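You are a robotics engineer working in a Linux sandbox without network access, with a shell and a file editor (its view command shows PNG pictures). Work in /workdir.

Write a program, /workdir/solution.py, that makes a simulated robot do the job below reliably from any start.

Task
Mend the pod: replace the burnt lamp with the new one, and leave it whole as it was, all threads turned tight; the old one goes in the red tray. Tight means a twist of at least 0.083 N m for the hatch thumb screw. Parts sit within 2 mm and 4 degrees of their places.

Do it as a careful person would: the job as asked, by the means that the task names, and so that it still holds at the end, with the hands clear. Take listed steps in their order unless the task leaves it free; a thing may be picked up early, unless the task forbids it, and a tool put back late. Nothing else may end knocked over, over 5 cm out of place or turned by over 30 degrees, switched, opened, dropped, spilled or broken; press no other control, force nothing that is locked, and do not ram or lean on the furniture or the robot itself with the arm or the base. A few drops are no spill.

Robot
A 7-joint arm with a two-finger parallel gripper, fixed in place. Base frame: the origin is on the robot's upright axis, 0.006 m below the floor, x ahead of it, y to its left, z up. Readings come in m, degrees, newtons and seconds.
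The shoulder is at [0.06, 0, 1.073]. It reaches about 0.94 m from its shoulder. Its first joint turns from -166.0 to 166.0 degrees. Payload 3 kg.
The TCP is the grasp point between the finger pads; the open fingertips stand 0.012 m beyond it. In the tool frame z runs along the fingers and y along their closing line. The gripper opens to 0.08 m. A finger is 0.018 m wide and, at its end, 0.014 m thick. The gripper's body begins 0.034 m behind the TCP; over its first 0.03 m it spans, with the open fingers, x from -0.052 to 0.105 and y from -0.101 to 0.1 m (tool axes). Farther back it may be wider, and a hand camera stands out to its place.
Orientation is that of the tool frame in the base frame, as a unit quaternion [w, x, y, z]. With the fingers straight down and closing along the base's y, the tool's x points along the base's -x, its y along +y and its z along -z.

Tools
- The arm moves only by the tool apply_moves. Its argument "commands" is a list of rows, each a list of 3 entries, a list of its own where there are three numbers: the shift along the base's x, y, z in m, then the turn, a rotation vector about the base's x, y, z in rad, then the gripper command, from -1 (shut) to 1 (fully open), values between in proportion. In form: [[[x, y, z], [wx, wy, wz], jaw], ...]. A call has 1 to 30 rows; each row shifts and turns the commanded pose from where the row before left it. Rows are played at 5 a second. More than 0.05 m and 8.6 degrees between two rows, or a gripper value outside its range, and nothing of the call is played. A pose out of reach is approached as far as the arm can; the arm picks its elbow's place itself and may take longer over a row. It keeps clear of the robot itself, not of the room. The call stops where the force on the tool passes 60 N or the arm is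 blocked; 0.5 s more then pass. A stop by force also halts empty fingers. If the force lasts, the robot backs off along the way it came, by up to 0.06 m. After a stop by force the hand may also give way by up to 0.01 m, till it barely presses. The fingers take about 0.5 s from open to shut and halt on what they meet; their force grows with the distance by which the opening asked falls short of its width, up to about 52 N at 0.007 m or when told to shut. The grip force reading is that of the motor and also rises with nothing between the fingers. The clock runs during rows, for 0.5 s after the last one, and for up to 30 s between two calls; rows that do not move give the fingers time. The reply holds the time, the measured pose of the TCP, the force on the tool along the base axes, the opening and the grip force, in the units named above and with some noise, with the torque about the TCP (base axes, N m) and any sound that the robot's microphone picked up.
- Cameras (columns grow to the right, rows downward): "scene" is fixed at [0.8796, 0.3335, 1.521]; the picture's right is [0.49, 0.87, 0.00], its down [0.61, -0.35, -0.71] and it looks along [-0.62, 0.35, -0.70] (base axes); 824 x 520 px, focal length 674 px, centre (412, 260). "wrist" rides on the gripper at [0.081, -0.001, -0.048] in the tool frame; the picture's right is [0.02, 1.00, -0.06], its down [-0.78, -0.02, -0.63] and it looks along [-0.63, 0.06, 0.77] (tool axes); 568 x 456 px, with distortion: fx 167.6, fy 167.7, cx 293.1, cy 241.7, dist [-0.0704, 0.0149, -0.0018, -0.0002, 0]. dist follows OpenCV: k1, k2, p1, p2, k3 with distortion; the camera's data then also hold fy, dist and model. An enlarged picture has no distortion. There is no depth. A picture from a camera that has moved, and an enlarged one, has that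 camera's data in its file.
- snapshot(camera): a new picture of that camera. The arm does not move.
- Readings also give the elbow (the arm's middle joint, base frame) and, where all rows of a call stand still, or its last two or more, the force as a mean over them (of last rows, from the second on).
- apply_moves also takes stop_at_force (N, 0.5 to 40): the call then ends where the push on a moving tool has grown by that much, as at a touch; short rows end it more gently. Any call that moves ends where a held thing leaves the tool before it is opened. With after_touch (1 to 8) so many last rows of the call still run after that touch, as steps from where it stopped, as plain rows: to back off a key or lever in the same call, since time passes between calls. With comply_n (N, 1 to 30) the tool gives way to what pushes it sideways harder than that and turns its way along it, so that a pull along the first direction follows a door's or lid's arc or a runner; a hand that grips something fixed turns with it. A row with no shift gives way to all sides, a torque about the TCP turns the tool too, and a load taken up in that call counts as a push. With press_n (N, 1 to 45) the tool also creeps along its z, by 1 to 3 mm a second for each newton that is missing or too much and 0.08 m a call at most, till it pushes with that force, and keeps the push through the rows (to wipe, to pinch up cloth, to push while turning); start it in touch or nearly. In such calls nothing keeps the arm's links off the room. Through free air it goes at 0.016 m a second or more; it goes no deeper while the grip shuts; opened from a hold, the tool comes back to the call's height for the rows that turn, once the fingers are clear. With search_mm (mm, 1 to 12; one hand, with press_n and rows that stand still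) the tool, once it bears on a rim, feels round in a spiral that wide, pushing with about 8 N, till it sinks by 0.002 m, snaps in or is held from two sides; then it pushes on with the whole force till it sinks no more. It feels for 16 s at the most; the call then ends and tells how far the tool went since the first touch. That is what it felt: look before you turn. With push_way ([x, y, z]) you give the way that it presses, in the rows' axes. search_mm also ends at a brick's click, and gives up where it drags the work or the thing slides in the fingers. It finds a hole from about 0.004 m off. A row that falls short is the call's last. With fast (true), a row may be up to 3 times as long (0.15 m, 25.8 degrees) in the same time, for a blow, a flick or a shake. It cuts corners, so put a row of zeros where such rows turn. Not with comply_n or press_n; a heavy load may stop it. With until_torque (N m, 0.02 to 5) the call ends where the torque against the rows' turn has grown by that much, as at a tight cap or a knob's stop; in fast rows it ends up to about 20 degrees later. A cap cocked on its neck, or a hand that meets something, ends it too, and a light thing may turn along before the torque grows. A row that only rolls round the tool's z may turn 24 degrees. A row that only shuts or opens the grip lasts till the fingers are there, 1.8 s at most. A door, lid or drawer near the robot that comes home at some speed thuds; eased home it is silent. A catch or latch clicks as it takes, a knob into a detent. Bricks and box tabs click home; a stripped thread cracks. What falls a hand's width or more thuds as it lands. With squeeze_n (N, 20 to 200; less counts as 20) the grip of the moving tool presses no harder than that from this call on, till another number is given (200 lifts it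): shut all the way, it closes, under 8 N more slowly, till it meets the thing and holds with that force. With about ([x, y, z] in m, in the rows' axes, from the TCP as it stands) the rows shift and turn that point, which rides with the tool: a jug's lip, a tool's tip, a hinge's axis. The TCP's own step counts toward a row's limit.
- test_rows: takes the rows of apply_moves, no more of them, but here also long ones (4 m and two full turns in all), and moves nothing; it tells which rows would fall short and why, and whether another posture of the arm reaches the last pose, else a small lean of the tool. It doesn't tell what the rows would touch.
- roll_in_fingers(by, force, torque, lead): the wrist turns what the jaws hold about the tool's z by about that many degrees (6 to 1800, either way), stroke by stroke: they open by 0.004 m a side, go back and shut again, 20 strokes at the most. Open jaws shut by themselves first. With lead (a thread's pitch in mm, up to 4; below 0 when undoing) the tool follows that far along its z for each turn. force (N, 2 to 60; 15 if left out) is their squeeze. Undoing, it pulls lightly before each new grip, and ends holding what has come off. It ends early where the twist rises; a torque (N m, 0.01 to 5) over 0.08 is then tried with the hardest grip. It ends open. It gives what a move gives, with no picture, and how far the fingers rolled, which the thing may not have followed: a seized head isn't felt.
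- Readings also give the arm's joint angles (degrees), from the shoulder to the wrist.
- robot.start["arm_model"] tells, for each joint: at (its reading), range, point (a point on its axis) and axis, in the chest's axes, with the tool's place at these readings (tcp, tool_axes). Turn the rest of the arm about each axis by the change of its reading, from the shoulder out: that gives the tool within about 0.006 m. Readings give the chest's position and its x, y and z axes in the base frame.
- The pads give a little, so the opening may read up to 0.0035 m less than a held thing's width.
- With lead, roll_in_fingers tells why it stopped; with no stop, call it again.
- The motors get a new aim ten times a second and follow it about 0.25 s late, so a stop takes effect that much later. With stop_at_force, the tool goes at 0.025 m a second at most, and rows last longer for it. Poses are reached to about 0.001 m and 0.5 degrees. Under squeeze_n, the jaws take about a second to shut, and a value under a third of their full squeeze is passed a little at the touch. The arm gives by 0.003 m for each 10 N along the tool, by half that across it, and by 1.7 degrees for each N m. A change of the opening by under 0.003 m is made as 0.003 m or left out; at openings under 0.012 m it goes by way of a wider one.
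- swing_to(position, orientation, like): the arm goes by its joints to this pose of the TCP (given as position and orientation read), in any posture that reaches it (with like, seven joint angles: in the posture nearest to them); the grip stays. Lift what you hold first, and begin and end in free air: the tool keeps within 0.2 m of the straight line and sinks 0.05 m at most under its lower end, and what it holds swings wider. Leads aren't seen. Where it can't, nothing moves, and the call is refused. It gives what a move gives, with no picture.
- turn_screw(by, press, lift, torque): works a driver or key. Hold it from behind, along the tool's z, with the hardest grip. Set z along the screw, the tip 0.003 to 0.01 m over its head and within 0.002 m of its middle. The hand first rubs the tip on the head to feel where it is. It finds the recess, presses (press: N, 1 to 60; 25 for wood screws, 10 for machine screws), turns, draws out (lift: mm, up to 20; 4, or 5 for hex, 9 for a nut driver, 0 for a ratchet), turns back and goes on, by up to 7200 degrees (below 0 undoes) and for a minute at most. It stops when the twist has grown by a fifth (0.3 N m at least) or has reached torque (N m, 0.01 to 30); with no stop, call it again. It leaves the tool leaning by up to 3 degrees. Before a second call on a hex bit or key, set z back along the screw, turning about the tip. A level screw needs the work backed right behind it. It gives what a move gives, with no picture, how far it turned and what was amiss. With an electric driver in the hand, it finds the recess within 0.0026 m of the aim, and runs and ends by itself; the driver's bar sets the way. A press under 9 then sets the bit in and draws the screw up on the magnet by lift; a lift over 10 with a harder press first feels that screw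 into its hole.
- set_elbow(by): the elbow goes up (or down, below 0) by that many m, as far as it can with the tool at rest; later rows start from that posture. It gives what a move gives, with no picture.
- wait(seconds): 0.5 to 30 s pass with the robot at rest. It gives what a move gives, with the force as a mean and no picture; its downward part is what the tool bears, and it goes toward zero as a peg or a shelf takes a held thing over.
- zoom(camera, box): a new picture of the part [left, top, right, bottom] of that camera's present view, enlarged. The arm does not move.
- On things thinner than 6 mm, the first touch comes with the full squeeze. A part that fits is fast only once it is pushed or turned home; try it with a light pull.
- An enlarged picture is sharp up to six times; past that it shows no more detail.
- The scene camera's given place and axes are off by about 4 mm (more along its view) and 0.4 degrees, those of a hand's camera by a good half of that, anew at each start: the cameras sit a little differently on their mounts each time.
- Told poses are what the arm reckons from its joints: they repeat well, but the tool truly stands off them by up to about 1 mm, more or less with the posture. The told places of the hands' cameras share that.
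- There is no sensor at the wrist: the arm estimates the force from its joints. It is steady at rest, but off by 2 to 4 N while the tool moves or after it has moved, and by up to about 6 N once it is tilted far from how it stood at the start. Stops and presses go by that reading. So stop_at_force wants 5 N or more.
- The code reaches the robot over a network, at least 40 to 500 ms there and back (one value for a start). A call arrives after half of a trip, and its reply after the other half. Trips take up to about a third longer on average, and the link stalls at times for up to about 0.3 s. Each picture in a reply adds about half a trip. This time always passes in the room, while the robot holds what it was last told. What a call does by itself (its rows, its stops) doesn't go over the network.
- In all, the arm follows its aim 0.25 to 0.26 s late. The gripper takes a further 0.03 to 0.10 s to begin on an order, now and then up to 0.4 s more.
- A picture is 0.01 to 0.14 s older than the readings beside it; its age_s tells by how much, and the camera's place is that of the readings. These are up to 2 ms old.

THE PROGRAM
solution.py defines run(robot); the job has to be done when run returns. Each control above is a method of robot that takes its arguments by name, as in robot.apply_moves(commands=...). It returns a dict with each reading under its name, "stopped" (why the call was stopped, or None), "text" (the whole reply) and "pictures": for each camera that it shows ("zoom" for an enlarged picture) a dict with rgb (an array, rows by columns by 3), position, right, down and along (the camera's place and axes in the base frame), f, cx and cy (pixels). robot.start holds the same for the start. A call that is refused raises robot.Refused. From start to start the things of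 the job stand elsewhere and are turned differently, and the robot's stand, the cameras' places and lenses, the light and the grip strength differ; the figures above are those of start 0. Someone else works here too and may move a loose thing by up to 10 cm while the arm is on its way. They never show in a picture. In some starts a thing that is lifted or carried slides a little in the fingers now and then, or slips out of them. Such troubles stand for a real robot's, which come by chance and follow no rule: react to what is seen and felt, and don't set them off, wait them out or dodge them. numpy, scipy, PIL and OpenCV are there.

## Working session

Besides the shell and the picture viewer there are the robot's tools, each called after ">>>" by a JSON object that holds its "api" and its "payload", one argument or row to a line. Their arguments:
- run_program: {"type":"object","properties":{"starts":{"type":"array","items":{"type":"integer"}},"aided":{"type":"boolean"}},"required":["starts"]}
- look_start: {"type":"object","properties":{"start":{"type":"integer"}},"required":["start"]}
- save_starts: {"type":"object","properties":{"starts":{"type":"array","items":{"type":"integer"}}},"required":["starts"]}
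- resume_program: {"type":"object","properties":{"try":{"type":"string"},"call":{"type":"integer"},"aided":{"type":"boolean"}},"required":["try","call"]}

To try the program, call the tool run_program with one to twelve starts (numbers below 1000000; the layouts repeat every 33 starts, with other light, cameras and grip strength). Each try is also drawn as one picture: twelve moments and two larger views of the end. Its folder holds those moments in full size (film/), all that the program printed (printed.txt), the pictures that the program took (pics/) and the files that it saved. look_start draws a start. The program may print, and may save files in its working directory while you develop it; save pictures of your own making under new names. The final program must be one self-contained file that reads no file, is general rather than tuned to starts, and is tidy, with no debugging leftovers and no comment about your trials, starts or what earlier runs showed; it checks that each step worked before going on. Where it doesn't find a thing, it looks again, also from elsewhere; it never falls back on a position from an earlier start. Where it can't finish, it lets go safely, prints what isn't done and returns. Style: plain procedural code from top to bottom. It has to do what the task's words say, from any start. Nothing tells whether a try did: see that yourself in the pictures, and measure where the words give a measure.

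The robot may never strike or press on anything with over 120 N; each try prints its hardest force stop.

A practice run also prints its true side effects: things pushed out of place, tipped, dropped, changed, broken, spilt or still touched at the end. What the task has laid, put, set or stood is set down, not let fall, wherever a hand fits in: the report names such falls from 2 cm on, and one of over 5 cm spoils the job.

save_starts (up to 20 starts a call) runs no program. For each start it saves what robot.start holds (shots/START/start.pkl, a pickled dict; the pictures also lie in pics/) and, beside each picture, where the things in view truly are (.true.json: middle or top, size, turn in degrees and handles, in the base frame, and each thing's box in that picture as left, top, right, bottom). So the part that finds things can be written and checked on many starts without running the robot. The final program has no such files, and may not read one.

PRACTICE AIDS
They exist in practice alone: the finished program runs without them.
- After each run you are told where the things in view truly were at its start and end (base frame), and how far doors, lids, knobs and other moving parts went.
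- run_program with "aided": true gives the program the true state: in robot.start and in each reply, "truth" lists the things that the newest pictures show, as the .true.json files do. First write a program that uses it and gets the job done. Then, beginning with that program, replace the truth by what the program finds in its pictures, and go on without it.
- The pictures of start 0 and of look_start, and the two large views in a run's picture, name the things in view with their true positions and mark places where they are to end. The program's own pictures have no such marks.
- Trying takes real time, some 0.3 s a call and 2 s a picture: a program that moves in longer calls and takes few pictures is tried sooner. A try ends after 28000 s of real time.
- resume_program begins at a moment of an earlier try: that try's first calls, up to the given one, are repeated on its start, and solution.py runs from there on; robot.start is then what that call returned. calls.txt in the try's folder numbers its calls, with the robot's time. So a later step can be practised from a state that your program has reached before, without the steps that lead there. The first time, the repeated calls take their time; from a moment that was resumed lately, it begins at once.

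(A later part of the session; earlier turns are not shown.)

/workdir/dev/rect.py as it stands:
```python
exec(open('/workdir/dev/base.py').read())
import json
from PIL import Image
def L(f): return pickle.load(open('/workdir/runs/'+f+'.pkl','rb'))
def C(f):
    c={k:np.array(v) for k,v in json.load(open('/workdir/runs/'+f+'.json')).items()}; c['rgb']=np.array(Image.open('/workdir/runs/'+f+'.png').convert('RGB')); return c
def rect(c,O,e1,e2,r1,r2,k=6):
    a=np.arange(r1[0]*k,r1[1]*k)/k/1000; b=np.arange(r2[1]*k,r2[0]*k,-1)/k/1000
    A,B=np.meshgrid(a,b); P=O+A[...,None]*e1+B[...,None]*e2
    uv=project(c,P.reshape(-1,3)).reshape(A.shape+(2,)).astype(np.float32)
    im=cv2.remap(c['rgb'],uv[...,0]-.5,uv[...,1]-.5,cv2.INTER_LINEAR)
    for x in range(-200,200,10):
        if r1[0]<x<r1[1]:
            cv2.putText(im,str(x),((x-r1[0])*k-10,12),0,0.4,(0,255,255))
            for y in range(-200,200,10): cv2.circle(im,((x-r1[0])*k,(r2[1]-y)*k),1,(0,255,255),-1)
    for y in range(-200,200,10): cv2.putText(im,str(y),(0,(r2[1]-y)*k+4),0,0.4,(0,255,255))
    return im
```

View /workdir/pics/c.png

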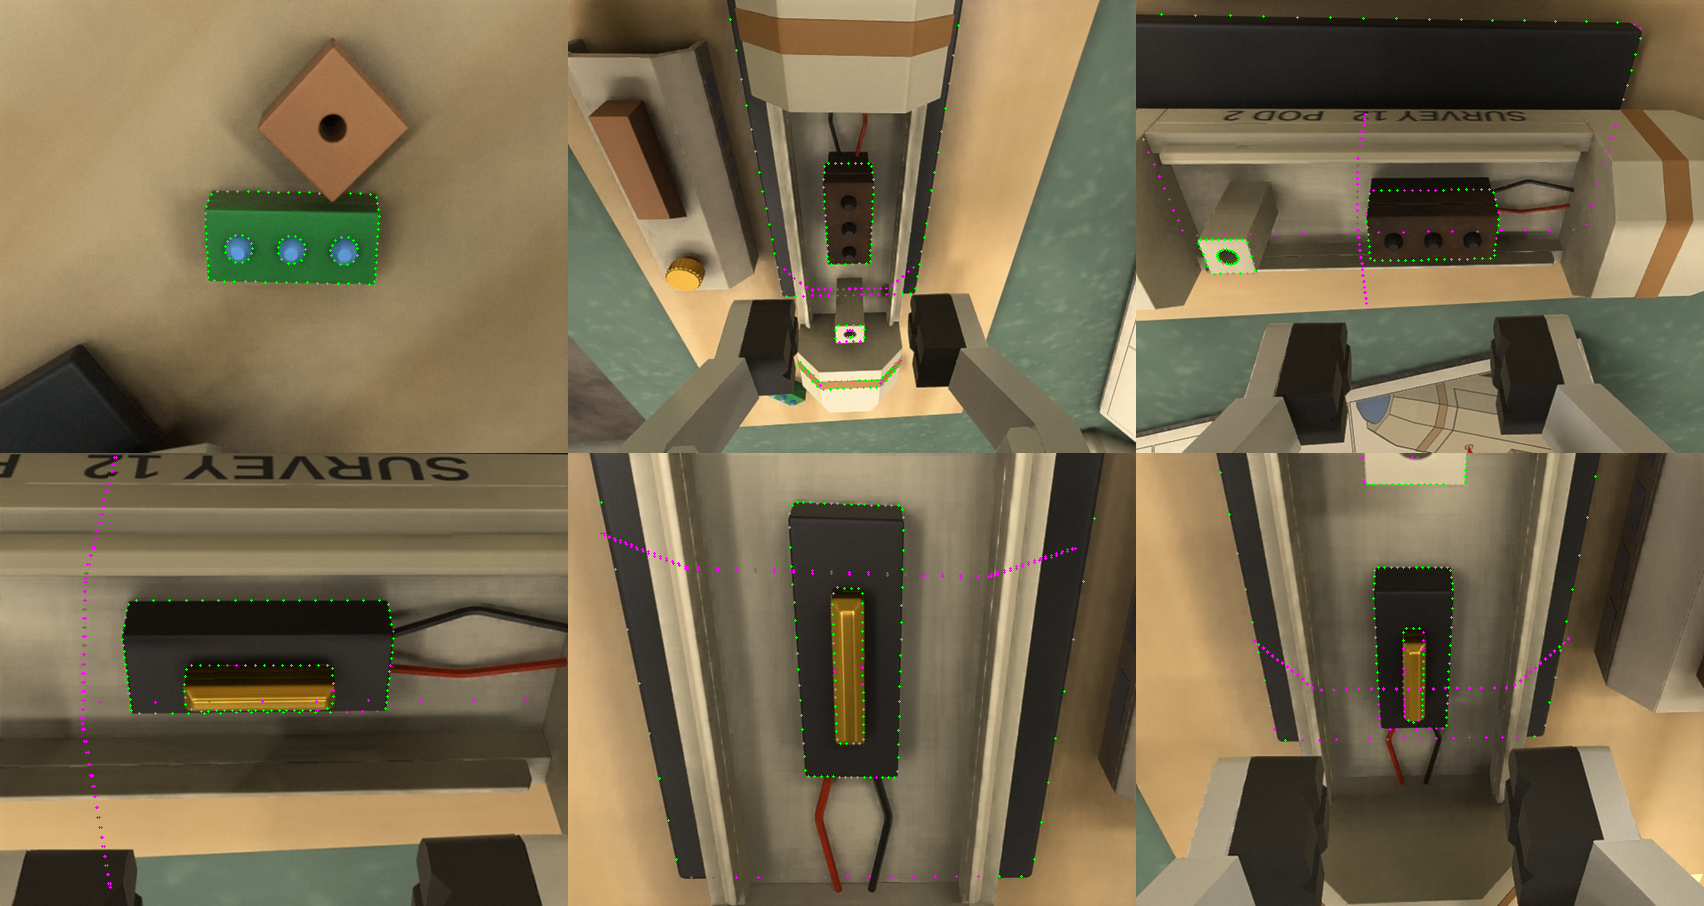

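```bash
cd /workdir; ls; ls dev; cat dev/base.py; cat dev/fit.py
```

```text
dev
pics
runs
shots
solution.py
start0
base.py
closed.pkl
e1.py
e10.py
e2.py
e3.py
e4.py
e5.py
e6.py
e7.py
e8.py
e9.py
fit.py
geom.pkl
mont.py
rect.py
s1.py
s2.py
shape.py
import pickle
import numpy as np
import cv2
from scipy.spatial.transform import Rotation as Rot

STATE = {}

def rot_of(r):
    w, x, y, z = r["orientation"]
    return Rot.from_quat([x, y, z, w]).as_matrix()

def down(yaw, tilt=0.0):
    """tool x horizontal at angle yaw (rad); tilt about tool y"""
    c, s = np.cos(yaw), np.sin(yaw)
    R = np.array([[c, s, 0], [s, -c, 0], [0, 0, -1.0]])
    return R @ Rot.from_rotvec([0, tilt, 0]).as_matrix()

def keep(r, tag=""):
    STATE["r"] = r
    if not STATE.get("quiet"): print(tag, "t=%.1f" % r["time"], "p", r["position"], "F", r["ft_force"], "T", r["torque"], "w", r["width"], "g", r["grip_force"], "j3,7", r["joint angles"][2], r["joint angles"][6])
    extra = [l for l in r["text"].split("\n") if l.split(":")[0] not in ("time","position","orientation","ft_force","torque","width","grip_force","joint angles","elbow","chest position","chest axes","mean force","stops so far","joints allow a turn about the tool's z of")]
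    if extra: print("     ", [e[:150] for e in extra])
    return r

def go(robot, p, R=None, jaw=None, step=0.04, tag="go", **kw):
    r = STATE["r"]
    p0, R0 = np.array(r["position"]), rot_of(r)
    if STATE.get("cmd") is not None: p0, R0 = STATE["cmd"]
    if jaw is not None: STATE["jaw"] = jaw
    d = np.array(p) - p0
    w = np.zeros(3) if R is None else Rot.from_matrix(R @ R0.T).as_rotvec()
    n = int(max(1, np.ceil(np.linalg.norm(d) / step), np.ceil(np.linalg.norm(w) / 0.14)))
    rows = [[list(map(float, d / n)), list(map(float, w / n)), float(STATE["jaw"])]] * n
    for i in range(0, n, 30):
        r = keep(robot.apply_moves(commands=rows[i:i + 30], **kw), tag)
    STATE["cmd"] = None if (r["stopped"] or "out of reach" in r["text"] or "press_n" in kw) else (np.array(p), R0 if R is None else R)
    return r

def jaw_of(w): return w / 0.04 - 1

def grip(robot, jaw, **kw):
    STATE["jaw"] = jaw
    return keep(robot.apply_moves(commands=[[[0,0,0],[0,0,0],float(jaw)]], **kw), "grip")

def project(c, P):
    d = np.atleast_2d(P) - c["position"]
    x, y, z = d @ c["right"], d @ c["down"], d @ c["along"]
    x, y = x / z, y / z
    if "dist" in c:
        k1, k2, p1, p2, k3 = c["dist"]
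        r2 = x * x + y * y
        g = 1 + k1 * r2 + k2 * r2 ** 2 + k3 * r2 ** 3
        x, y = x * g + 2 * p1 * x * y + p2 * (r2 + 2 * x * x), y * g + p1 * (r2 + 2 * y * y) + 2 * p2 * x * y
    return np.stack([c["f"] * x + c["cx"], c.get("fy", c["f"]) * y + c["cy"]], -1)

def truth(r, name):
    for t in r["truth"] if isinstance(r["truth"], list) else r["truth"]["things"]:
        if t["name"] == name: return t

def save(name, r):
    pickle.dump(r, open(name + ".pkl", "wb"))

def cam_now():
    r = STATE["r"]; m = STATE["mount"]
    R = rot_of(r); c = dict(m)
    c["position"] = np.array(r["position"]) + R @ m["position"]
    for k in ("right", "down", "along"): c[k] = R @ m[k]
    return c

def init(robot):
    r = keep(robot.start if "position" in robot.start else robot.wait(seconds=0.5))
    z = robot.snapshot(camera="wrist")
    c = z["pictures"]["wrist"]; R = rot_of(r)
    m = {k: v for k, v in c.items() if k != "rgb"}
    m["position"] = R.T @ (c["position"] - r["position"])
    for k in ("right", "down", "along"): m[k] = R.T @ c[k]
    STATE["mount"] = m
    STATE["scene"] = robot.snapshot(camera="scene")["pictures"]["scene"]
    STATE["jaw"] = -1 if r["grip_force"] > 5 else min(1, jaw_of(r["width"]))
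    return r

def wz(robot, P, b=40):
    u, v = project(cam_now(), P)[0]
    return robot.zoom(camera="wrist", box=[int(u-b),int(v-b),int(u+b),int(v+b)])

def sz(robot, P, b=44):
    u, v = project(STATE["scene"], P)[0]
    return robot.zoom(camera="scene", box=[int(u-b),int(v-b),int(u+b),int(v+b)])

def here(): return np.array(STATE["r"]["position"])

def ray(c, uv):
    uv = np.atleast_2d(uv).astype(float)
    return ((uv[:, :1] - c["cx"]) / c["f"]) * c["right"] + ((uv[:, 1:] - c["cy"]) / c["f"]) * c["down"] + c["along"]

def on_level(c, uv, z):
    d = ray(c, uv)
    return c["position"] + d * ((z - c["position"][2]) / d[:, 2:])

def dark_blob(c, P, rad=0.0026):
    g = cv2.GaussianBlur(c["rgb"].astype(np.float32).max(2), (0, 0), 1)
    uv = project(c, P)[0]; px = c["f"] / ((P - c["position"]) @ c["along"])
    k = int(rad * px * 3) | 1
    bg = cv2.morphologyEx(g, cv2.MORPH_CLOSE, cv2.getStructuringElement(cv2.MORPH_ELLIPSE, (k, k)))
    n, lab, st, cen = cv2.connectedComponentsWithStats((g < 0.7 * bg).astype(np.uint8))
    A = np.pi * (rad * px) ** 2
    ok = [i for i in range(1, n) if 0.3 * A < st[i, 4] < 2 * A and st[i,4] > 0.6*st[i,2]*st[i,3]]
    i = min(ok, key=lambda i: np.linalg.norm(cen[i] - uv))
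    print("blob", cen[i], st[i, 2:4] / px)
    return cen[i]

def tri(obs):
    A = np.zeros((3, 3)); b = np.zeros(3)
    for c, uv in obs:
        d = ray(c, uv)[0]; d /= np.linalg.norm(d); M = np.eye(3) - np.outer(d, d)
        A += M; b += M @ c["position"]
    return np.linalg.solve(A, b)

def fine(robot, p, R, n=2, **kw):
    go(robot, p, R, **kw)
    for i in range(n):
        r = STATE["r"] = robot.wait(seconds=0.5)
        e = np.array(p) - here(); w = np.degrees(Rot.from_matrix(R @ rot_of(r).T).as_rotvec())
        print("   err mm", np.round(e * 1000, 1), "deg", np.round(w, 2))
        if np.linalg.norm(e) < 0.0003 and np.linalg.norm(w) < 0.25: break
        go(robot, p, R)
    return STATE["r"]

def tr(*names):
    for n in names:
        t = truth(STATE["r"], n)
        print("    TRUE", n, None if t is None else [t[k] for k in ("centre", "yaw", "tilt", "foot_top_z")])

SH = np.array([0.06, 0, 1.073])
def split(p, R):
    z = R[:, 2]; ax = np.cross([0, 0, -1.0], z); n = np.linalg.norm(ax)
    lean = ax / n * np.arctan2(n, -z[2]) if n > 1e-9 else np.zeros(3)
    x = Rot.from_rotvec(-lean).apply(R[:, 0]); az = np.arctan2(p[1], p[0] - 0.06)
    lo = az - np.radians(310)
    return lean, lo + (np.arctan2(x[1], x[0]) - lo) % (2 * np.pi)

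def go2(robot, p, R, jaw=None, step=0.03, rest=2, **kw):
    r = STATE["r"]
    p0, R0 = STATE.get("cmd") or (np.array(r["position"]), rot_of(r))
    if jaw is not None: STATE["jaw"] = jaw
    l0, y0 = split(p0, R0); l1, y1 = split(p, R)
    n = int(max(1, np.ceil(np.linalg.norm(p - p0) / step), np.ceil((abs(y1 - y0) + np.linalg.norm(l1 - l0)) / 0.14)))
    rows = []; Rp = R0
    for i in range(1, n + 1):
        Ri = Rot.from_rotvec(l0 + (l1 - l0) * i / n).as_matrix() @ down(y0 + (y1 - y0) * i / n)
        rows.append([((p - p0) / n).tolist(), Rot.from_matrix(Ri @ Rp.T).as_rotvec().tolist(), float(STATE["jaw"])]); Rp = Ri
    rows += [[[0,0,0],[0,0,0],float(STATE["jaw"])]] * rest
    for i in range(0, len(rows), 30):
        r = keep(robot.apply_moves(commands=rows[i:i + 30], **kw), "go")
        if r["stopped"] or "out of reach" in r["text"]:
            STATE["cmd"] = None; return r
    STATE["cmd"] = (np.array(p), R)
    return r

def shot(robot, name, P, b):
    z = wz(robot, P, b) if b else robot.snapshot(camera="wrist")
    c = dict(z["pictures"]["zoom" if b else "wrist"]); r = STATE["r"]
    c.update(tcp=np.array(r["position"]), R=rot_of(r), width=r["width"], truth=z.get("truth"), joints=r["joint angles"])
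    save(name, c)
    return c
import numpy as np, cv2
from scipy.optimize import least_squares
from scipy.spatial.transform import Rotation as Rot
from scipy.ndimage import gaussian_filter1d

def pose(p, R=None):
    T = np.eye(4); T[:3, 3] = p
    if R is not None: T[:3, :3] = R
    return T
def turn(w): return Rot.from_rotvec(w).as_matrix()
def nudge(x): return pose(x[:3], turn(x[3:6]))
def carry(T, P): return np.asarray(P) @ T[:3, :3].T + T[:3, 3]

TINTS = {"red": (1, -1, 0), "yellow": (0.3, 0.7, -1), "green": (-1, 1, 0), "blue": (-1, 0, 1), "dark": (-0.33, -0.34, -0.33), "light": (0.33, 0.34, 0.33), "grey": (-1, 0, 1)}

def view_of(c):
    return {"T": pose(c["position"], np.c_[c["right"], c["down"], c["along"]]), "f": float(c["f"]), "c": np.array([c["cx"], c["cy"]]) - 0.5, "rgb": c["rgb"],
            "log": np.log(cv2.GaussianBlur(c["rgb"].astype(np.float32), (0, 0), 0.8) + 12)}

def pixels(view, P, mount):
    T = view["T"] @ mount
    q = (np.atleast_2d(P) - T[:3, 3]) @ T[:3, :3]
    return q[:, :2] / np.maximum(q[:, 2:], 0.005) * view["f"] + view["c"]

def outline(view, T, size, part, mount):
    tint, pts, facing = part
    P = carry(T, pts * size); C = view["T"] @ mount
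    if ((P - C[:3, 3]) @ C[:3, 2]).min() < 0.01: return None
    if facing is not None:
        d = C[:3, 3] - P.mean(0)
        if d @ T[:3, :3] @ facing < 0.25 * np.linalg.norm(d): return None
    uv = pixels(view, P, mount)
    ring = cv2.convexHull(uv.astype(np.float32), returnPoints=False)[:, 0]
    S, N = [], []
    for i, j in zip(ring, np.roll(ring, -1)):
        e = uv[j] - uv[i]; l = np.linalg.norm(e)
        if l < 1.5: continue
        n = int(np.clip(l / 6, 1, 16))
        S.append(pts[i] + (np.arange(n)[:, None] + 0.5) / n * (pts[j] - pts[i])); N += [[e[1] / l, -e[0] / l]] * n
    if not S: return None
    S, N = np.vstack(S), np.array(N)
    uv = pixels(view, carry(T, S * size), mount); h, w = view["log"].shape[:2]
    ok = (uv > 4).all(1) & (uv < [w - 5, h - 5]).all(1)
    return (S[ok], N[ok], uv[ok]) if ok.any() else None

def edges(view, T, size, parts, reach, mount):
    out = []
    for part in parts:
        o = outline(view, T, size, part, mount)
        if o is None: continue
        S, N, uv = o
        dist = np.linalg.norm(carry(T, S.mean(0)) - view["T"][:3, 3])
        k = int(max(4, reach * view["f"] / dist)) + 2
        t = np.arange(-k, k + 0.1, 0.5)
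        g = (uv[:, None] + N[:, None] * t[:, None]).astype(np.float32)
        prof = cv2.remap(view["log"], g[..., 0], g[..., 1], cv2.INTER_LINEAR, borderMode=cv2.BORDER_REPLICATE) @ np.array(TINTS[part[0]], np.float32)
        fall = -gaussian_filter1d(prof, 1.5, order=1, mode="nearest") * 6
        i = np.argmax((fall * (1 - 0.5 * (t / k) ** 2))[:, 1:-1], 1) + 1; r = np.arange(len(i))
        a, b, c = fall[r, i - 1], fall[r, i], fall[r, i + 1]
        at = t[i] + np.clip(0.25 * (a - c) / np.minimum(a - 2 * b + c, -1e-6), -0.75, 0.75)
        out.append((S, N, uv + N * at[:, None], (b > 0.08) & (np.abs(at) < k - 1), part))
    return out

def draw(view, T, size, parts, mount, reach=0.0005, k=1):
    im = cv2.resize(view["rgb"], None, fx=k, fy=k, interpolation=cv2.INTER_CUBIC)
    for S, N, Q, ok, part in edges(view, T, size, parts, reach, mount):
        uv = pixels(view, carry(T, S * size), mount); e = np.abs(((uv - Q) * N).sum(1))
        for p, o, d in zip(uv, ok, e): cv2.circle(im, (int((p[0] + .5) * k), int((p[1] + .5) * k)), 1, (0, 255, 0) if o and d < 1 else (255, 0, 255), -1)
    return im
```

```bash
cd /workdir; cat dev/shape.py; cat dev/s2.py; cat dev/e10.py; ls runs
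```

```text
exec(open('/workdir/dev/rect.py').read()); exec(open('/workdir/dev/fit.py').read())
def box(x0,x1,y,z0,z1): return np.array([[x,s*y,z] for x in (x0,x1) for s in (-1,1) for z in (z0,z1)])/1000
def ring(x,r,z,n=24): t=np.arange(n)*2*np.pi/n; return np.c_[x+r*np.cos(t),r*np.sin(t),np.full(n,z)]/1000
def band(x0,x1,g):
    t,w,c,h=g['bt'],g['bw'],g['bc'],g['bh']
    out=[("red",np.array([[x,y,h] for x in (x0,x1) for y in (-t,t)])/1000,np.array([0,0,1.]))]
    for s in (-1,1):
        out.append(("red",np.array([[x,s*y,z] for x in (x0,x1) for y,z in ((t,h),(w,c))])/1000,np.array([0,s*.707,.707])))
        out.append(("red",np.array([[x,s*w,z] for x in (x0,x1) for z in (c,-38)])/1000,np.array([0,s,0.])))
    return out
def closed(g):
    P=[("red",np.vstack([box(g['h0'],g['h1'],g['hw'],0,0)[::2],box(g['h2'],g['h3'],g['hw2'],g['hh'],g['hh'])[::2]]),None)]
    P+=band(g['f0'],g['f1'],g)+band(g['r0'],g['r1'],g)
    for s in (-1,1):
        for i in range(4):
            x=g['w0']+i*g['wp']; P.append(("blue",np.array([[xx,s*g['wy'],z] for xx in (x,x+g['wl']) for z in (g['wz0'],g['wz1'])])/1000,np.array([0,s,0.])))
    P.append(("dark",box(g['b0'],g['b1'],g['by'],g['bz0'],g['bz1']),None))
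    P.append(("yellow",np.vstack([ring(37,g['sr'],g['sz0']),ring(37,g['sr'],g['sz1']-.8),ring(37,g['sr']-.7,g['sz1'])]),None))
    return P
def shape_fit(sets, model, g, free, reaches, cam=True, tilt=False, scale=True):
    # sets: list of dict(views,T,size,mount)
    for reach in reaches:
        parts=model(g); k=len(free) if reach<0.003 else 0
        dparts=[model({**g,n:g[n]+0.1}) for n in free[:k]]
        obs=[]
        for si,s in enumerate(sets):
            for v in s['views']:
                for S,N,Q,ok,part in edges(v,s['T'],s['size'],parts,reach,s['mount']):
                    if not ok.any(): continue
                    pi=[i for i,p in enumerate(parts) if p is part][0]; pts=part[1]; S,N,Q=S[ok],N[ok],Q[ok]
                    # which edge each sample lies on
                    d=np.linalg.norm(S[:,None]-pts[None],axis=2); D=np.linalg.norm(pts[:,None]-pts[None],axis=2)
                    ex=d[:,:,None]+d[:,None,:]-D[None]+(D[None]<1e-9); ij=ex.reshape(len(S),-1).argmin(1); i,j=ij//len(pts),ij%len(pts); r=np.arange(len(S))
                    w=(d[r,i]/D[i,j])[:,None]
                    dS=np.array([((dp[pi][1]-pts)[i]*(1-w)+(dp[pi][1]-pts)[j]*w)*10 for dp in dparts]).reshape(k,len(S),3)
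                    obs.append((si,v,S,N,Q,dS))
        n=13*len(sets)+k; x=np.zeros(n)
        def res(si,v,S,N,Q,y):
            s=sets[si]
            return ((pixels(v,carry(s['T']@nudge(y[:6]),S*(s['size']+y[12])),s['mount']@nudge(y[6:12]))-Q)*N).sum(1)
        Js=[];rs=[]
        for si,v,S,N,Q,dS in obs:
            r0=res(si,v,S,N,Q,np.zeros(13)); J=np.zeros((len(r0),n))
            for a in range(13): J[:,13*si+a]=(res(si,v,S,N,Q,np.eye(13)[a]*1e-6)-r0)/1e-6
            for a in range(k): J[:,n-k+a]=(res(si,v,S+dS[a]*0.01,N,Q,np.zeros(13))-r0)/0.01
            Js.append(J); rs.append(r0)
        J=np.vstack(Js); r=np.concatenate(rs)
        sig=np.r_[np.tile([.01]*3+[.1 if tilt else 1e-5]*2+[.1]+([.0005]*3+[.001]*3 if cam else [1e-8]*6)+[.01 if scale else 1e-7],len(sets)),np.full(k,.3)]
        for it in range(12):
            e=r+J@x; w=1/(1+(e/max(0.5,reach*1500*0.6**it))**2)
            x=-np.linalg.solve((J.T*w)@J+np.diag(1/sig**2),(J.T*w)@r)
        for si,s in enumerate(sets):
            y=x[13*si:13*si+13]; s['T']=s['T']@nudge(y[:6]); s['mount']=s['mount']@nudge(y[6:12]); s['size']+=y[12]
        for a in range(k): g[free[a]]+=x[n-k+a]
    print('n',len(r),'med',np.median(np.abs(e)),'inl',np.mean(np.abs(e)<1))
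    return g
def tile(ims,cols,out='c',w=None):
    if w: ims=[cv2.resize(i,(w,int(i.shape[0]*w/i.shape[1])),interpolation=cv2.INTER_AREA) for i in ims]
    h=max(i.shape[0] for i in ims); w=max(i.shape[1] for i in ims); W=np.zeros((h*((len(ims)+cols-1)//cols),w*cols,3),np.uint8)
    for n,i in enumerate(ims): W[n//cols*h:n//cols*h+i.shape[0],n%cols*w:n%cols*w+i.shape[1]]=i
    Image.fromarray(W).save('/workdir/pics/'+out+'.png')
def lampm(g):
    P=[("green",box(-g['l'],g['l'],g['w'],0,g['h']),None)]
    for i in (-1,0,1): P.append(("blue",np.vstack([ring(i*g['p'],g['r0'],g['h'],12),ring(i*g['p'],g['r1'],g['z1'],12),ring(i*g['p'],g['r2'],g['z2'],12)]),None))
    return P
def bay(g):
    P=band(g['f0'],g['f1'],g)+band(g['r0'],g['r1'],g)+[("dark",box(g['b0'],g['b1'],g['by'],g['bz0'],g['bz1']),None)]
    P.append(("dark",ring(g['px'],g['pr'],g['pz']),None))
    P.append(("light",box(g['px']-g['pw'],g['px']+g['pw'],g['pv'],g['pz'],g['pz'])[::2],None))
    return P
def sock(g):
    x=g['lx']
    return bay(g)+[("dark",box(x-g['kl'],x+g['kl'],g['kw'],g['kz0'],g['kz1']),None),("yellow",np.vstack([box(x-g['bl'],x+g['bl'],g['bv'],g['kz1'],g['ez1']),box(x-g['bl2'],x+g['bl2'],g['bv2'],g['ez2'],g['ez2'])[::2]]),None)]
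def burnt(g):
    x=g['lx']
    return bay(g)+[("dark",box(x-g['l'],x+g['l'],g['w'],g['lz'],g['lz']+g['h']),None),("red",box(x-g['l'],x+g['l'],g['w'],g['lz'],g['lz']+g['h']),None)]
exec(open('/workdir/dev/shape.py').read())
G,S=pickle.load(open('/workdir/dev/closed.pkl','rb'))
g=dict(l=17.2,w=7.6,h=9.5,p=10,r0=2.7,r1=2.3,z1=11.2,r2=1.2,z2=12.4)
sets=[]
for s in S:
    cs=[L(f"016_start{s['n']}/{k}") for k in ('l0','l1')]
    h=[t for t in cs[0]['truth'] if t['name']=='new lamp'][0]
    sets.append(dict(n=s['n'],h=h,views=[view_of(c) for c in cs],T=pose([*h['centre'][:2],h['foot_top_z'][0]],turn([0,0,np.radians(h['yaw'])])),size=s['size'],mount=s['mount'],pod=s['T']))
g=shape_fit(sets,lampm,g,list(g),[.004,.003,.003,.002,.002,.001,.001,.0007,.0007],cam=False,scale=False)
print({k:round(float(v),2) for k,v in g.items()})
for s in sets: print(s['n'],np.round((s['T'][:3,3]-[*s['h']['centre'][:2],s['h']['foot_top_z'][0]])*1e3,1), 'below hull top %.1f'%((s['pod'][2,3]-s['T'][2,3])*1e3/s['size']))
old=[s['size'] for s in sets]; shape_fit(sets,lampm,g,[],[.0007]*3,cam=False); print(np.round(np.array([s['size'] for s in sets])/old,3))
ims=[draw(v,sets[1]['T'],sets[1]['size'],lampm(g),sets[1]['mount']) for v in sets[1]['views'][:1]]
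G.update(g); G.update(px=37,pr=2.5,pz=-3,pw=5.2,pv=5.2,lx=-14,lz=-22.8,kl=16,kw=6.3,kz0=-31,kz1=-22.8,bl=9.3,bv=2,ez1=-18,bl2=8,bv2=.7,ez2=-16.3)
s0=S[0]
s=dict(views=[view_of(C(f'009_start0/pics/{k}_zoom')) for k in ('065','067','068')],T=s0['T'],size=s0['size'],mount=s0['mount'])
fr=['px','pr','pz','pw','pv','lx','lz']
shape_fit([s],burnt,G,fr,[.004,.003,.003,.002,.002,.001,.001,.0007,.0007],cam=False,scale=False); print({k:round(float(G[k]),2) for k in fr})
ims+=[draw(v,s['T'],s['size'],burnt(G),s['mount']) for v in s['views'][:2]]
s['views']=[view_of(C(f'014_start0/pics/{k}_zoom')) for k in ('105','107','109')]
fr=['kl','kw','kz0','kz1','bl','bv','ez1','bl2','bv2','ez2']
shape_fit([s],sock,G,fr,[.004,.003,.003,.002,.002,.002,.001,.001,.0007,.0007],cam=False,scale=False); print({k:round(float(G[k]),2) for k in fr}, s['T'][:3,3]-s0['T'][:3,3])
ims+=[draw(v,s['T'],s['size'],sock(G),s['mount']) for v in s['views']]
pickle.dump(G,open('/workdir/dev/geom.pkl','wb'))
tile(ims,3)

def within(p, rmax=0.79):
    d = p - SH; r = np.hypot(d[0], d[1])
    return p if r < rmax else np.r_[SH[:2] + d[:2] * rmax / r, p[2]]

def run(robot):
    r = init(robot); STATE["quiet"] = 1
    h = truth(r, "pod hatch"); a = np.radians(h["yaw"]); u = np.array([np.cos(a), np.sin(a), 0]); v = np.array([-u[1], u[0], 0]); Z = np.array([0, 0, 1.])
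    H = np.array(h["centre"]); H[2] = h["foot_top_z"][1]
    go2(robot, within(H + 0.14 * Z + 0.03 * v), down(a - np.pi / 2))
    shot(robot, "over", H, 0); shot(robot, "overz", H - 0.04 * Z, 110)
    for i, (dy, tilt, off) in enumerate(((-180, 0, 0.03 * Z + 0.02 * u), (-90, 0, 0.03 * Z), (-90, 25, 0.035 * Z - 0.03 * v), (45, 0, 0.03 * Z), (0, 0, 0.07 * Z - 0.05 * u), (0, 0, 0.03 * Z))):
        go2(robot, within(H + off), down(a + np.radians(dy), np.radians(-tilt)))
        shot(robot, "v%d" % i, H + 0.018 * u - 0.006 * Z, 80)
    R = down(a)
    go2(robot, H - 0.06 * v + 0.03 * Z, down(a, np.radians(25)))
    shot(robot, "f0", here(), 90)
    go2(robot, H - 0.06 * v + 0.03 * Z, down(a, np.radians(25)), jaw=jaw_of(0.028), rest=4)
    shot(robot, "f1", here(), 50)
    go2(robot, H + 0.03 * Z - 0.008 * u, R, jaw=-1, rest=4)
    for k in range(2):
        go2(robot, H + 0.02 * Z - 0.008 * u, R)
        go2(robot, H + 0.004 * Z - 0.008 * u, R, step=0.0008, stop_at_force=6, rest=0); print("touch", here(), STATE["r"]["ft_force"], H[2])
    save("touch", here())
    T = H + 0.03 * Z
    go2(robot, T, R, jaw=1)
    for k in range(3):
        T = T + np.array([0.003, -0.002, 0.002]) * (-1) ** k
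        go2(robot, T, R); es = []
        for i in range(5):
            e = T - here(); es.append(np.round([e @ u * 1e3, e @ v * 1e3, e[2] * 1e3], 1).tolist())
            go2(robot, STATE["cmd"][0] + 0.7 * e, R)
        print(es, np.round(np.degrees(Rot.from_matrix(R @ rot_of(STATE["r"]).T).as_rotvec()), 2))
    l = truth(STATE["r"], "new lamp") or truth(r, "new lamp"); N = np.array(l["centre"]); az = np.arctan2(N[1], N[0] - 0.06)
    for i, dy in enumerate((-20, -130)):
        Rl = down(az + np.radians(dy))
        go2(robot, within(N + 0.11 * Z - 0.03 * Rl[:, 0]), Rl)
        shot(robot, "l%d" % i, N, 50)
002_start1
004_start0
005_start0
006_start0
007_start0
009_start0
010_start0
011_start0
012_start0
013_start0
014_start0
015_start0
016_start0
016_start1
016_start14
016_start15
016_start2
016_start3
016_start5
016_start9
```

View /workdir/start0/pics/000_scene.png

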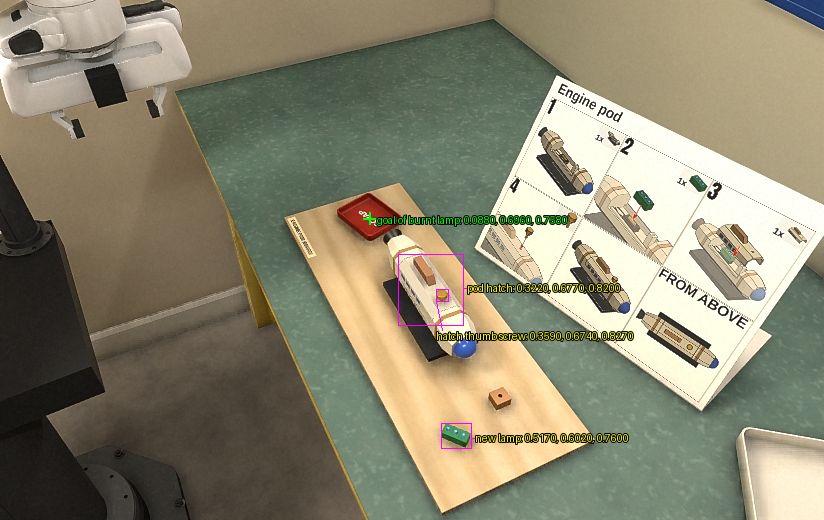

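```bash
cd /workdir; cat dev/rect.py dev/mont.py; cat dev/e8.py; cat dev/e9.py; ls shots/0 shots/0/pics runs/016_start0; cat shots/0/pics/*scene.true.json | head -c 3000; nproc; free -g
```

```text
exec(open('/workdir/dev/base.py').read())
import json
from PIL import Image
def L(f): return pickle.load(open('/workdir/runs/'+f+'.pkl','rb'))
def C(f):
    c={k:np.array(v) for k,v in json.load(open('/workdir/runs/'+f+'.json')).items()}; c['rgb']=np.array(Image.open('/workdir/runs/'+f+'.png').convert('RGB')); return c
def rect(c,O,e1,e2,r1,r2,k=6):
    a=np.arange(r1[0]*k,r1[1]*k)/k/1000; b=np.arange(r2[1]*k,r2[0]*k,-1)/k/1000
    A,B=np.meshgrid(a,b); P=O+A[...,None]*e1+B[...,None]*e2
    uv=project(c,P.reshape(-1,3)).reshape(A.shape+(2,)).astype(np.float32)
    im=cv2.remap(c['rgb'],uv[...,0]-.5,uv[...,1]-.5,cv2.INTER_LINEAR)
    for x in range(-200,200,10):
        if r1[0]<x<r1[1]:
            cv2.putText(im,str(x),((x-r1[0])*k-10,12),0,0.4,(0,255,255))
            for y in range(-200,200,10): cv2.circle(im,((x-r1[0])*k,(r2[1]-y)*k),1,(0,255,255),-1)
    for y in range(-200,200,10): cv2.putText(im,str(y),(0,(r2[1]-y)*k+4),0,0.4,(0,255,255))
    return im
import sys,glob
from PIL import Image, ImageDraw
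# usage: mont.py out cols cellw files...
out,cols,cw=sys.argv[1],int(sys.argv[2]),int(sys.argv[3]); fs=sys.argv[4:]
ims=[Image.open(f).convert('RGB') for f in fs]
ims=[im.resize((cw,int(im.size[1]*cw/im.size[0])),Image.LANCZOS) for im in ims]
ch=max(im.size[1] for im in ims)
W=Image.new('RGB',(cw*cols,ch*((len(ims)+cols-1)//cols)))
for i,(im,f) in enumerate(zip(ims,fs)):
    ImageDraw.Draw(im).text((3,3),'/'.join(f.replace('/pics','').split('/')[-2:]),fill=(255,255,0))
    W.paste(im,((i%cols)*cw,(i//cols)*ch))
W.save('/workdir/pics/'+out+'.png')

def st(tag, *names):
    r = STATE["r"]
    print("##", tag, "p", r["position"], "F", r["ft_force"], "w", r["width"]); tr(*names)

def run(robot):
    r = init(robot); STATE["quiet"] = 1
    L = np.array([0.308, 0.678, 0.81]); a = np.radians(-4.7); u = np.array([np.cos(a), np.sin(a), 0]); v = np.array([-u[1], u[0], 0])
    R = down(a + np.pi)
    T = np.array([0.087, 0.696, 0.758])
    go(robot, L + [0,0,0.06], R)
    go(robot, np.r_[T[:2], 0.87], R, step=0.02)
    go(robot, T + [0,0,0.03], R, step=0.02)
    go(robot, T + [0,0,0.008], R, step=0.001, stop_at_force=5); st("tray", "burnt lamp")
    grip(robot, jaw_of(0.028)); tr("burnt lamp")
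    go(robot, T + [0,0,0.12], R)
    go(robot, L + [0,0,0.06], down(a-1.57))
    go(robot, L + [0,0,0.04], down(a-1.57))
    wz(robot, L-[0,0,0.006], 40)
    R = down(a)
    go(robot, L + [-0.04,0,0.04], R)
    wz(robot, L-[0,0,0.006], 50)
    go(robot, L + [0.0,0,0.03], R)
    wz(robot, L-[0,0,0.006], 60)
    go(robot, L + [0.0,0,0.06], R)
    N = np.array([0.518, 0.605, 0.76]); RN = down(np.radians(35))
    go(robot, N + [0,0,0.11], RN)
    go(robot, N + [0,0,0.03], RN)
    go(robot, N + [0,0,0.0], RN, step=0.002, stop_at_force=5); st("floor")
    go(robot, N + [0,0,0.011], RN, step=0.002); st("at lamp")
    grip(robot, -1); tr("new lamp")
    go(robot, N + [0,0,0.1], RN, step=0.02)
    go(robot, L + [0,0,0.05], R, step=0.02)
    go(robot, L + [0,0,0.022], R, step=0.01); st("over", "new lamp")
    wz(robot, here()-[0,0,0.012], 60)
    go(robot, L + [0,0,0.006], R, step=0.001, stop_at_force=5); st("touch", "new lamp")
    for f in (8, 15, 25, 40):
        keep(robot.apply_moves(commands=[[[0,0,0],[0,0,0],-1]] * 6, press_n=f)); st(f, "new lamp")
    STATE["cmd"] = None
    wz(robot, here()-[0,0,0.012], 60)

def st(tag, *names):
    r = STATE["r"]
    print("##", tag, "p", r["position"], "F", r["ft_force"], "w", r["width"]); tr(*names)

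def run(robot):
    r = init(robot); STATE["quiet"] = 1
    L = np.array([0.308, 0.678, 0.81]); a = np.radians(-4.7); u = np.array([np.cos(a), np.sin(a), 0]); v = np.array([-u[1], u[0], 0])
    R = down(a)
    p = here()
    keep(robot.apply_moves(commands=[[[0,0,0.002],[0,0,0],-1]] * 1)); st("up2")
    keep(robot.apply_moves(commands=[[[0,0,0.0],[0,0,0],-1]] * 5, press_n=1)); st("press1")
    grip(robot, jaw_of(0.028)); st("open", "new lamp")
    go(robot, p + [0,0,0.06], R)
    h = truth(STATE["r"], "pod hatch")
    H = np.array(h["centre"]) - 0.004 * u; H[2] = h["foot_top_z"][1] + 0.002
    go(robot, H + [0,0,0.08], R)
    go(robot, H + [0,0,0.01], R, step=0.02)
    go(robot, H, R, step=0.002); st("at")
    grip(robot, -1); tr("pod hatch", "engine pod")
    go(robot, H + [0,0,0.08], R, step=0.01)
    P = np.array(truth(STATE["r"], "engine pod")["centre"]); P[2] = 0.841
    go(robot, P + [0,0,0.032], R, step=0.01)
    wz(robot, P + 0.02 * u, 110)
    for dz in (0.024, 0.016, 0.012, 0.008, 0.004, -0.003):
        go(robot, P + [0,0,dz], R, step=0.001, stop_at_force=5); st(dz, "pod hatch", "hatch thumb screw")
        if dz in (0.016, -0.003): wz(robot, P + 0.02 * u, 110)
    grip(robot, jaw_of(0.028)); st("open", "pod hatch", "hatch thumb screw", "engine pod")
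    go(robot, P + [0,0,0.04], R)
    s = truth(STATE["r"], "hatch thumb screw")
    top = np.array(s["centre"]); top[2] = s["foot_top_z"][1]
    go(robot, top + [0,0,0.03], R); wz(robot, top, 50)
    go(robot, top + [0,0,0.003], R, step=0.005); st("at screw")
    for i in range(4):
        r = keep(robot.roll_in_fingers(by=1800, force=20, lead=0.8, torque=0.12), "roll"); st("roll", "hatch thumb screw", "pod hatch", "engine pod"); print(r["time"])
        if r["stopped"]: break
    wz(robot, top, 50)
    STATE["cmd"] = None
    go(robot, here() + [0,0,0.1])
runs/016_start0:
calls.txt
f0.pkl
f1.pkl
film
film.png
l0.pkl
l1.pkl
over.pkl
overz.pkl
pics
printed.txt
solution.py
touch.pkl
v0.pkl
v1.pkl
v2.pkl
v3.pkl
v4.pkl
v5.pkl

shots/0:
pics
start.pkl

shots/0/pics:
000_scene.json
000_scene.png
000_scene.true.json
000_wrist.json
000_wrist.png
000_wrist.true.json
{"time_s": 0.0, "things": [{"name": "pod hatch", "centre": [0.322, 0.677, 0.82], "size": [0.113, 0.048, 0.037], "yaw": -4.0, "tilt": 0, "foot_top_z": [0.802, 0.839], "box": [398, 254, 463, 325]}, {"name": "new lamp", "centre": [0.517, 0.602, 0.76], "size": [0.034, 0.015, 0.012], "yaw": 35.0, "tilt": 0, "foot_top_z": [0.754, 0.767], "box": [441, 423, 471, 448]}, {"name": "hatch thumb screw", "centre": [0.359, 0.674, 0.827], "size": [0.015, 0.015, 0.023], "yaw": 3.0, "tilt": 0, "foot_top_z": [0.816, 0.839], "box": [436, 289, 448, 301]}, {"name": "red tray", "top": [0.088, 0.696, 0.758], "size": [0.086, 0.069], "yaw": -167.0}]}2
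               total        used        free      shared  buff/cache   available
Mem:               3           0           3           0           0           3
Swap:              0           0           0
```

```bash
cd /workdir; python dev/mont.py a 4 500 $(for i in 1 2 3 4 5 6 7 8 9 14 15 21 27 29 30 31; do ls shots/$i/pics/*scene.png; done); python dev/mont.py b 4 480 $(ls runs/016_start1/pics/*.png | head -16)
```

```text
(no output)
```

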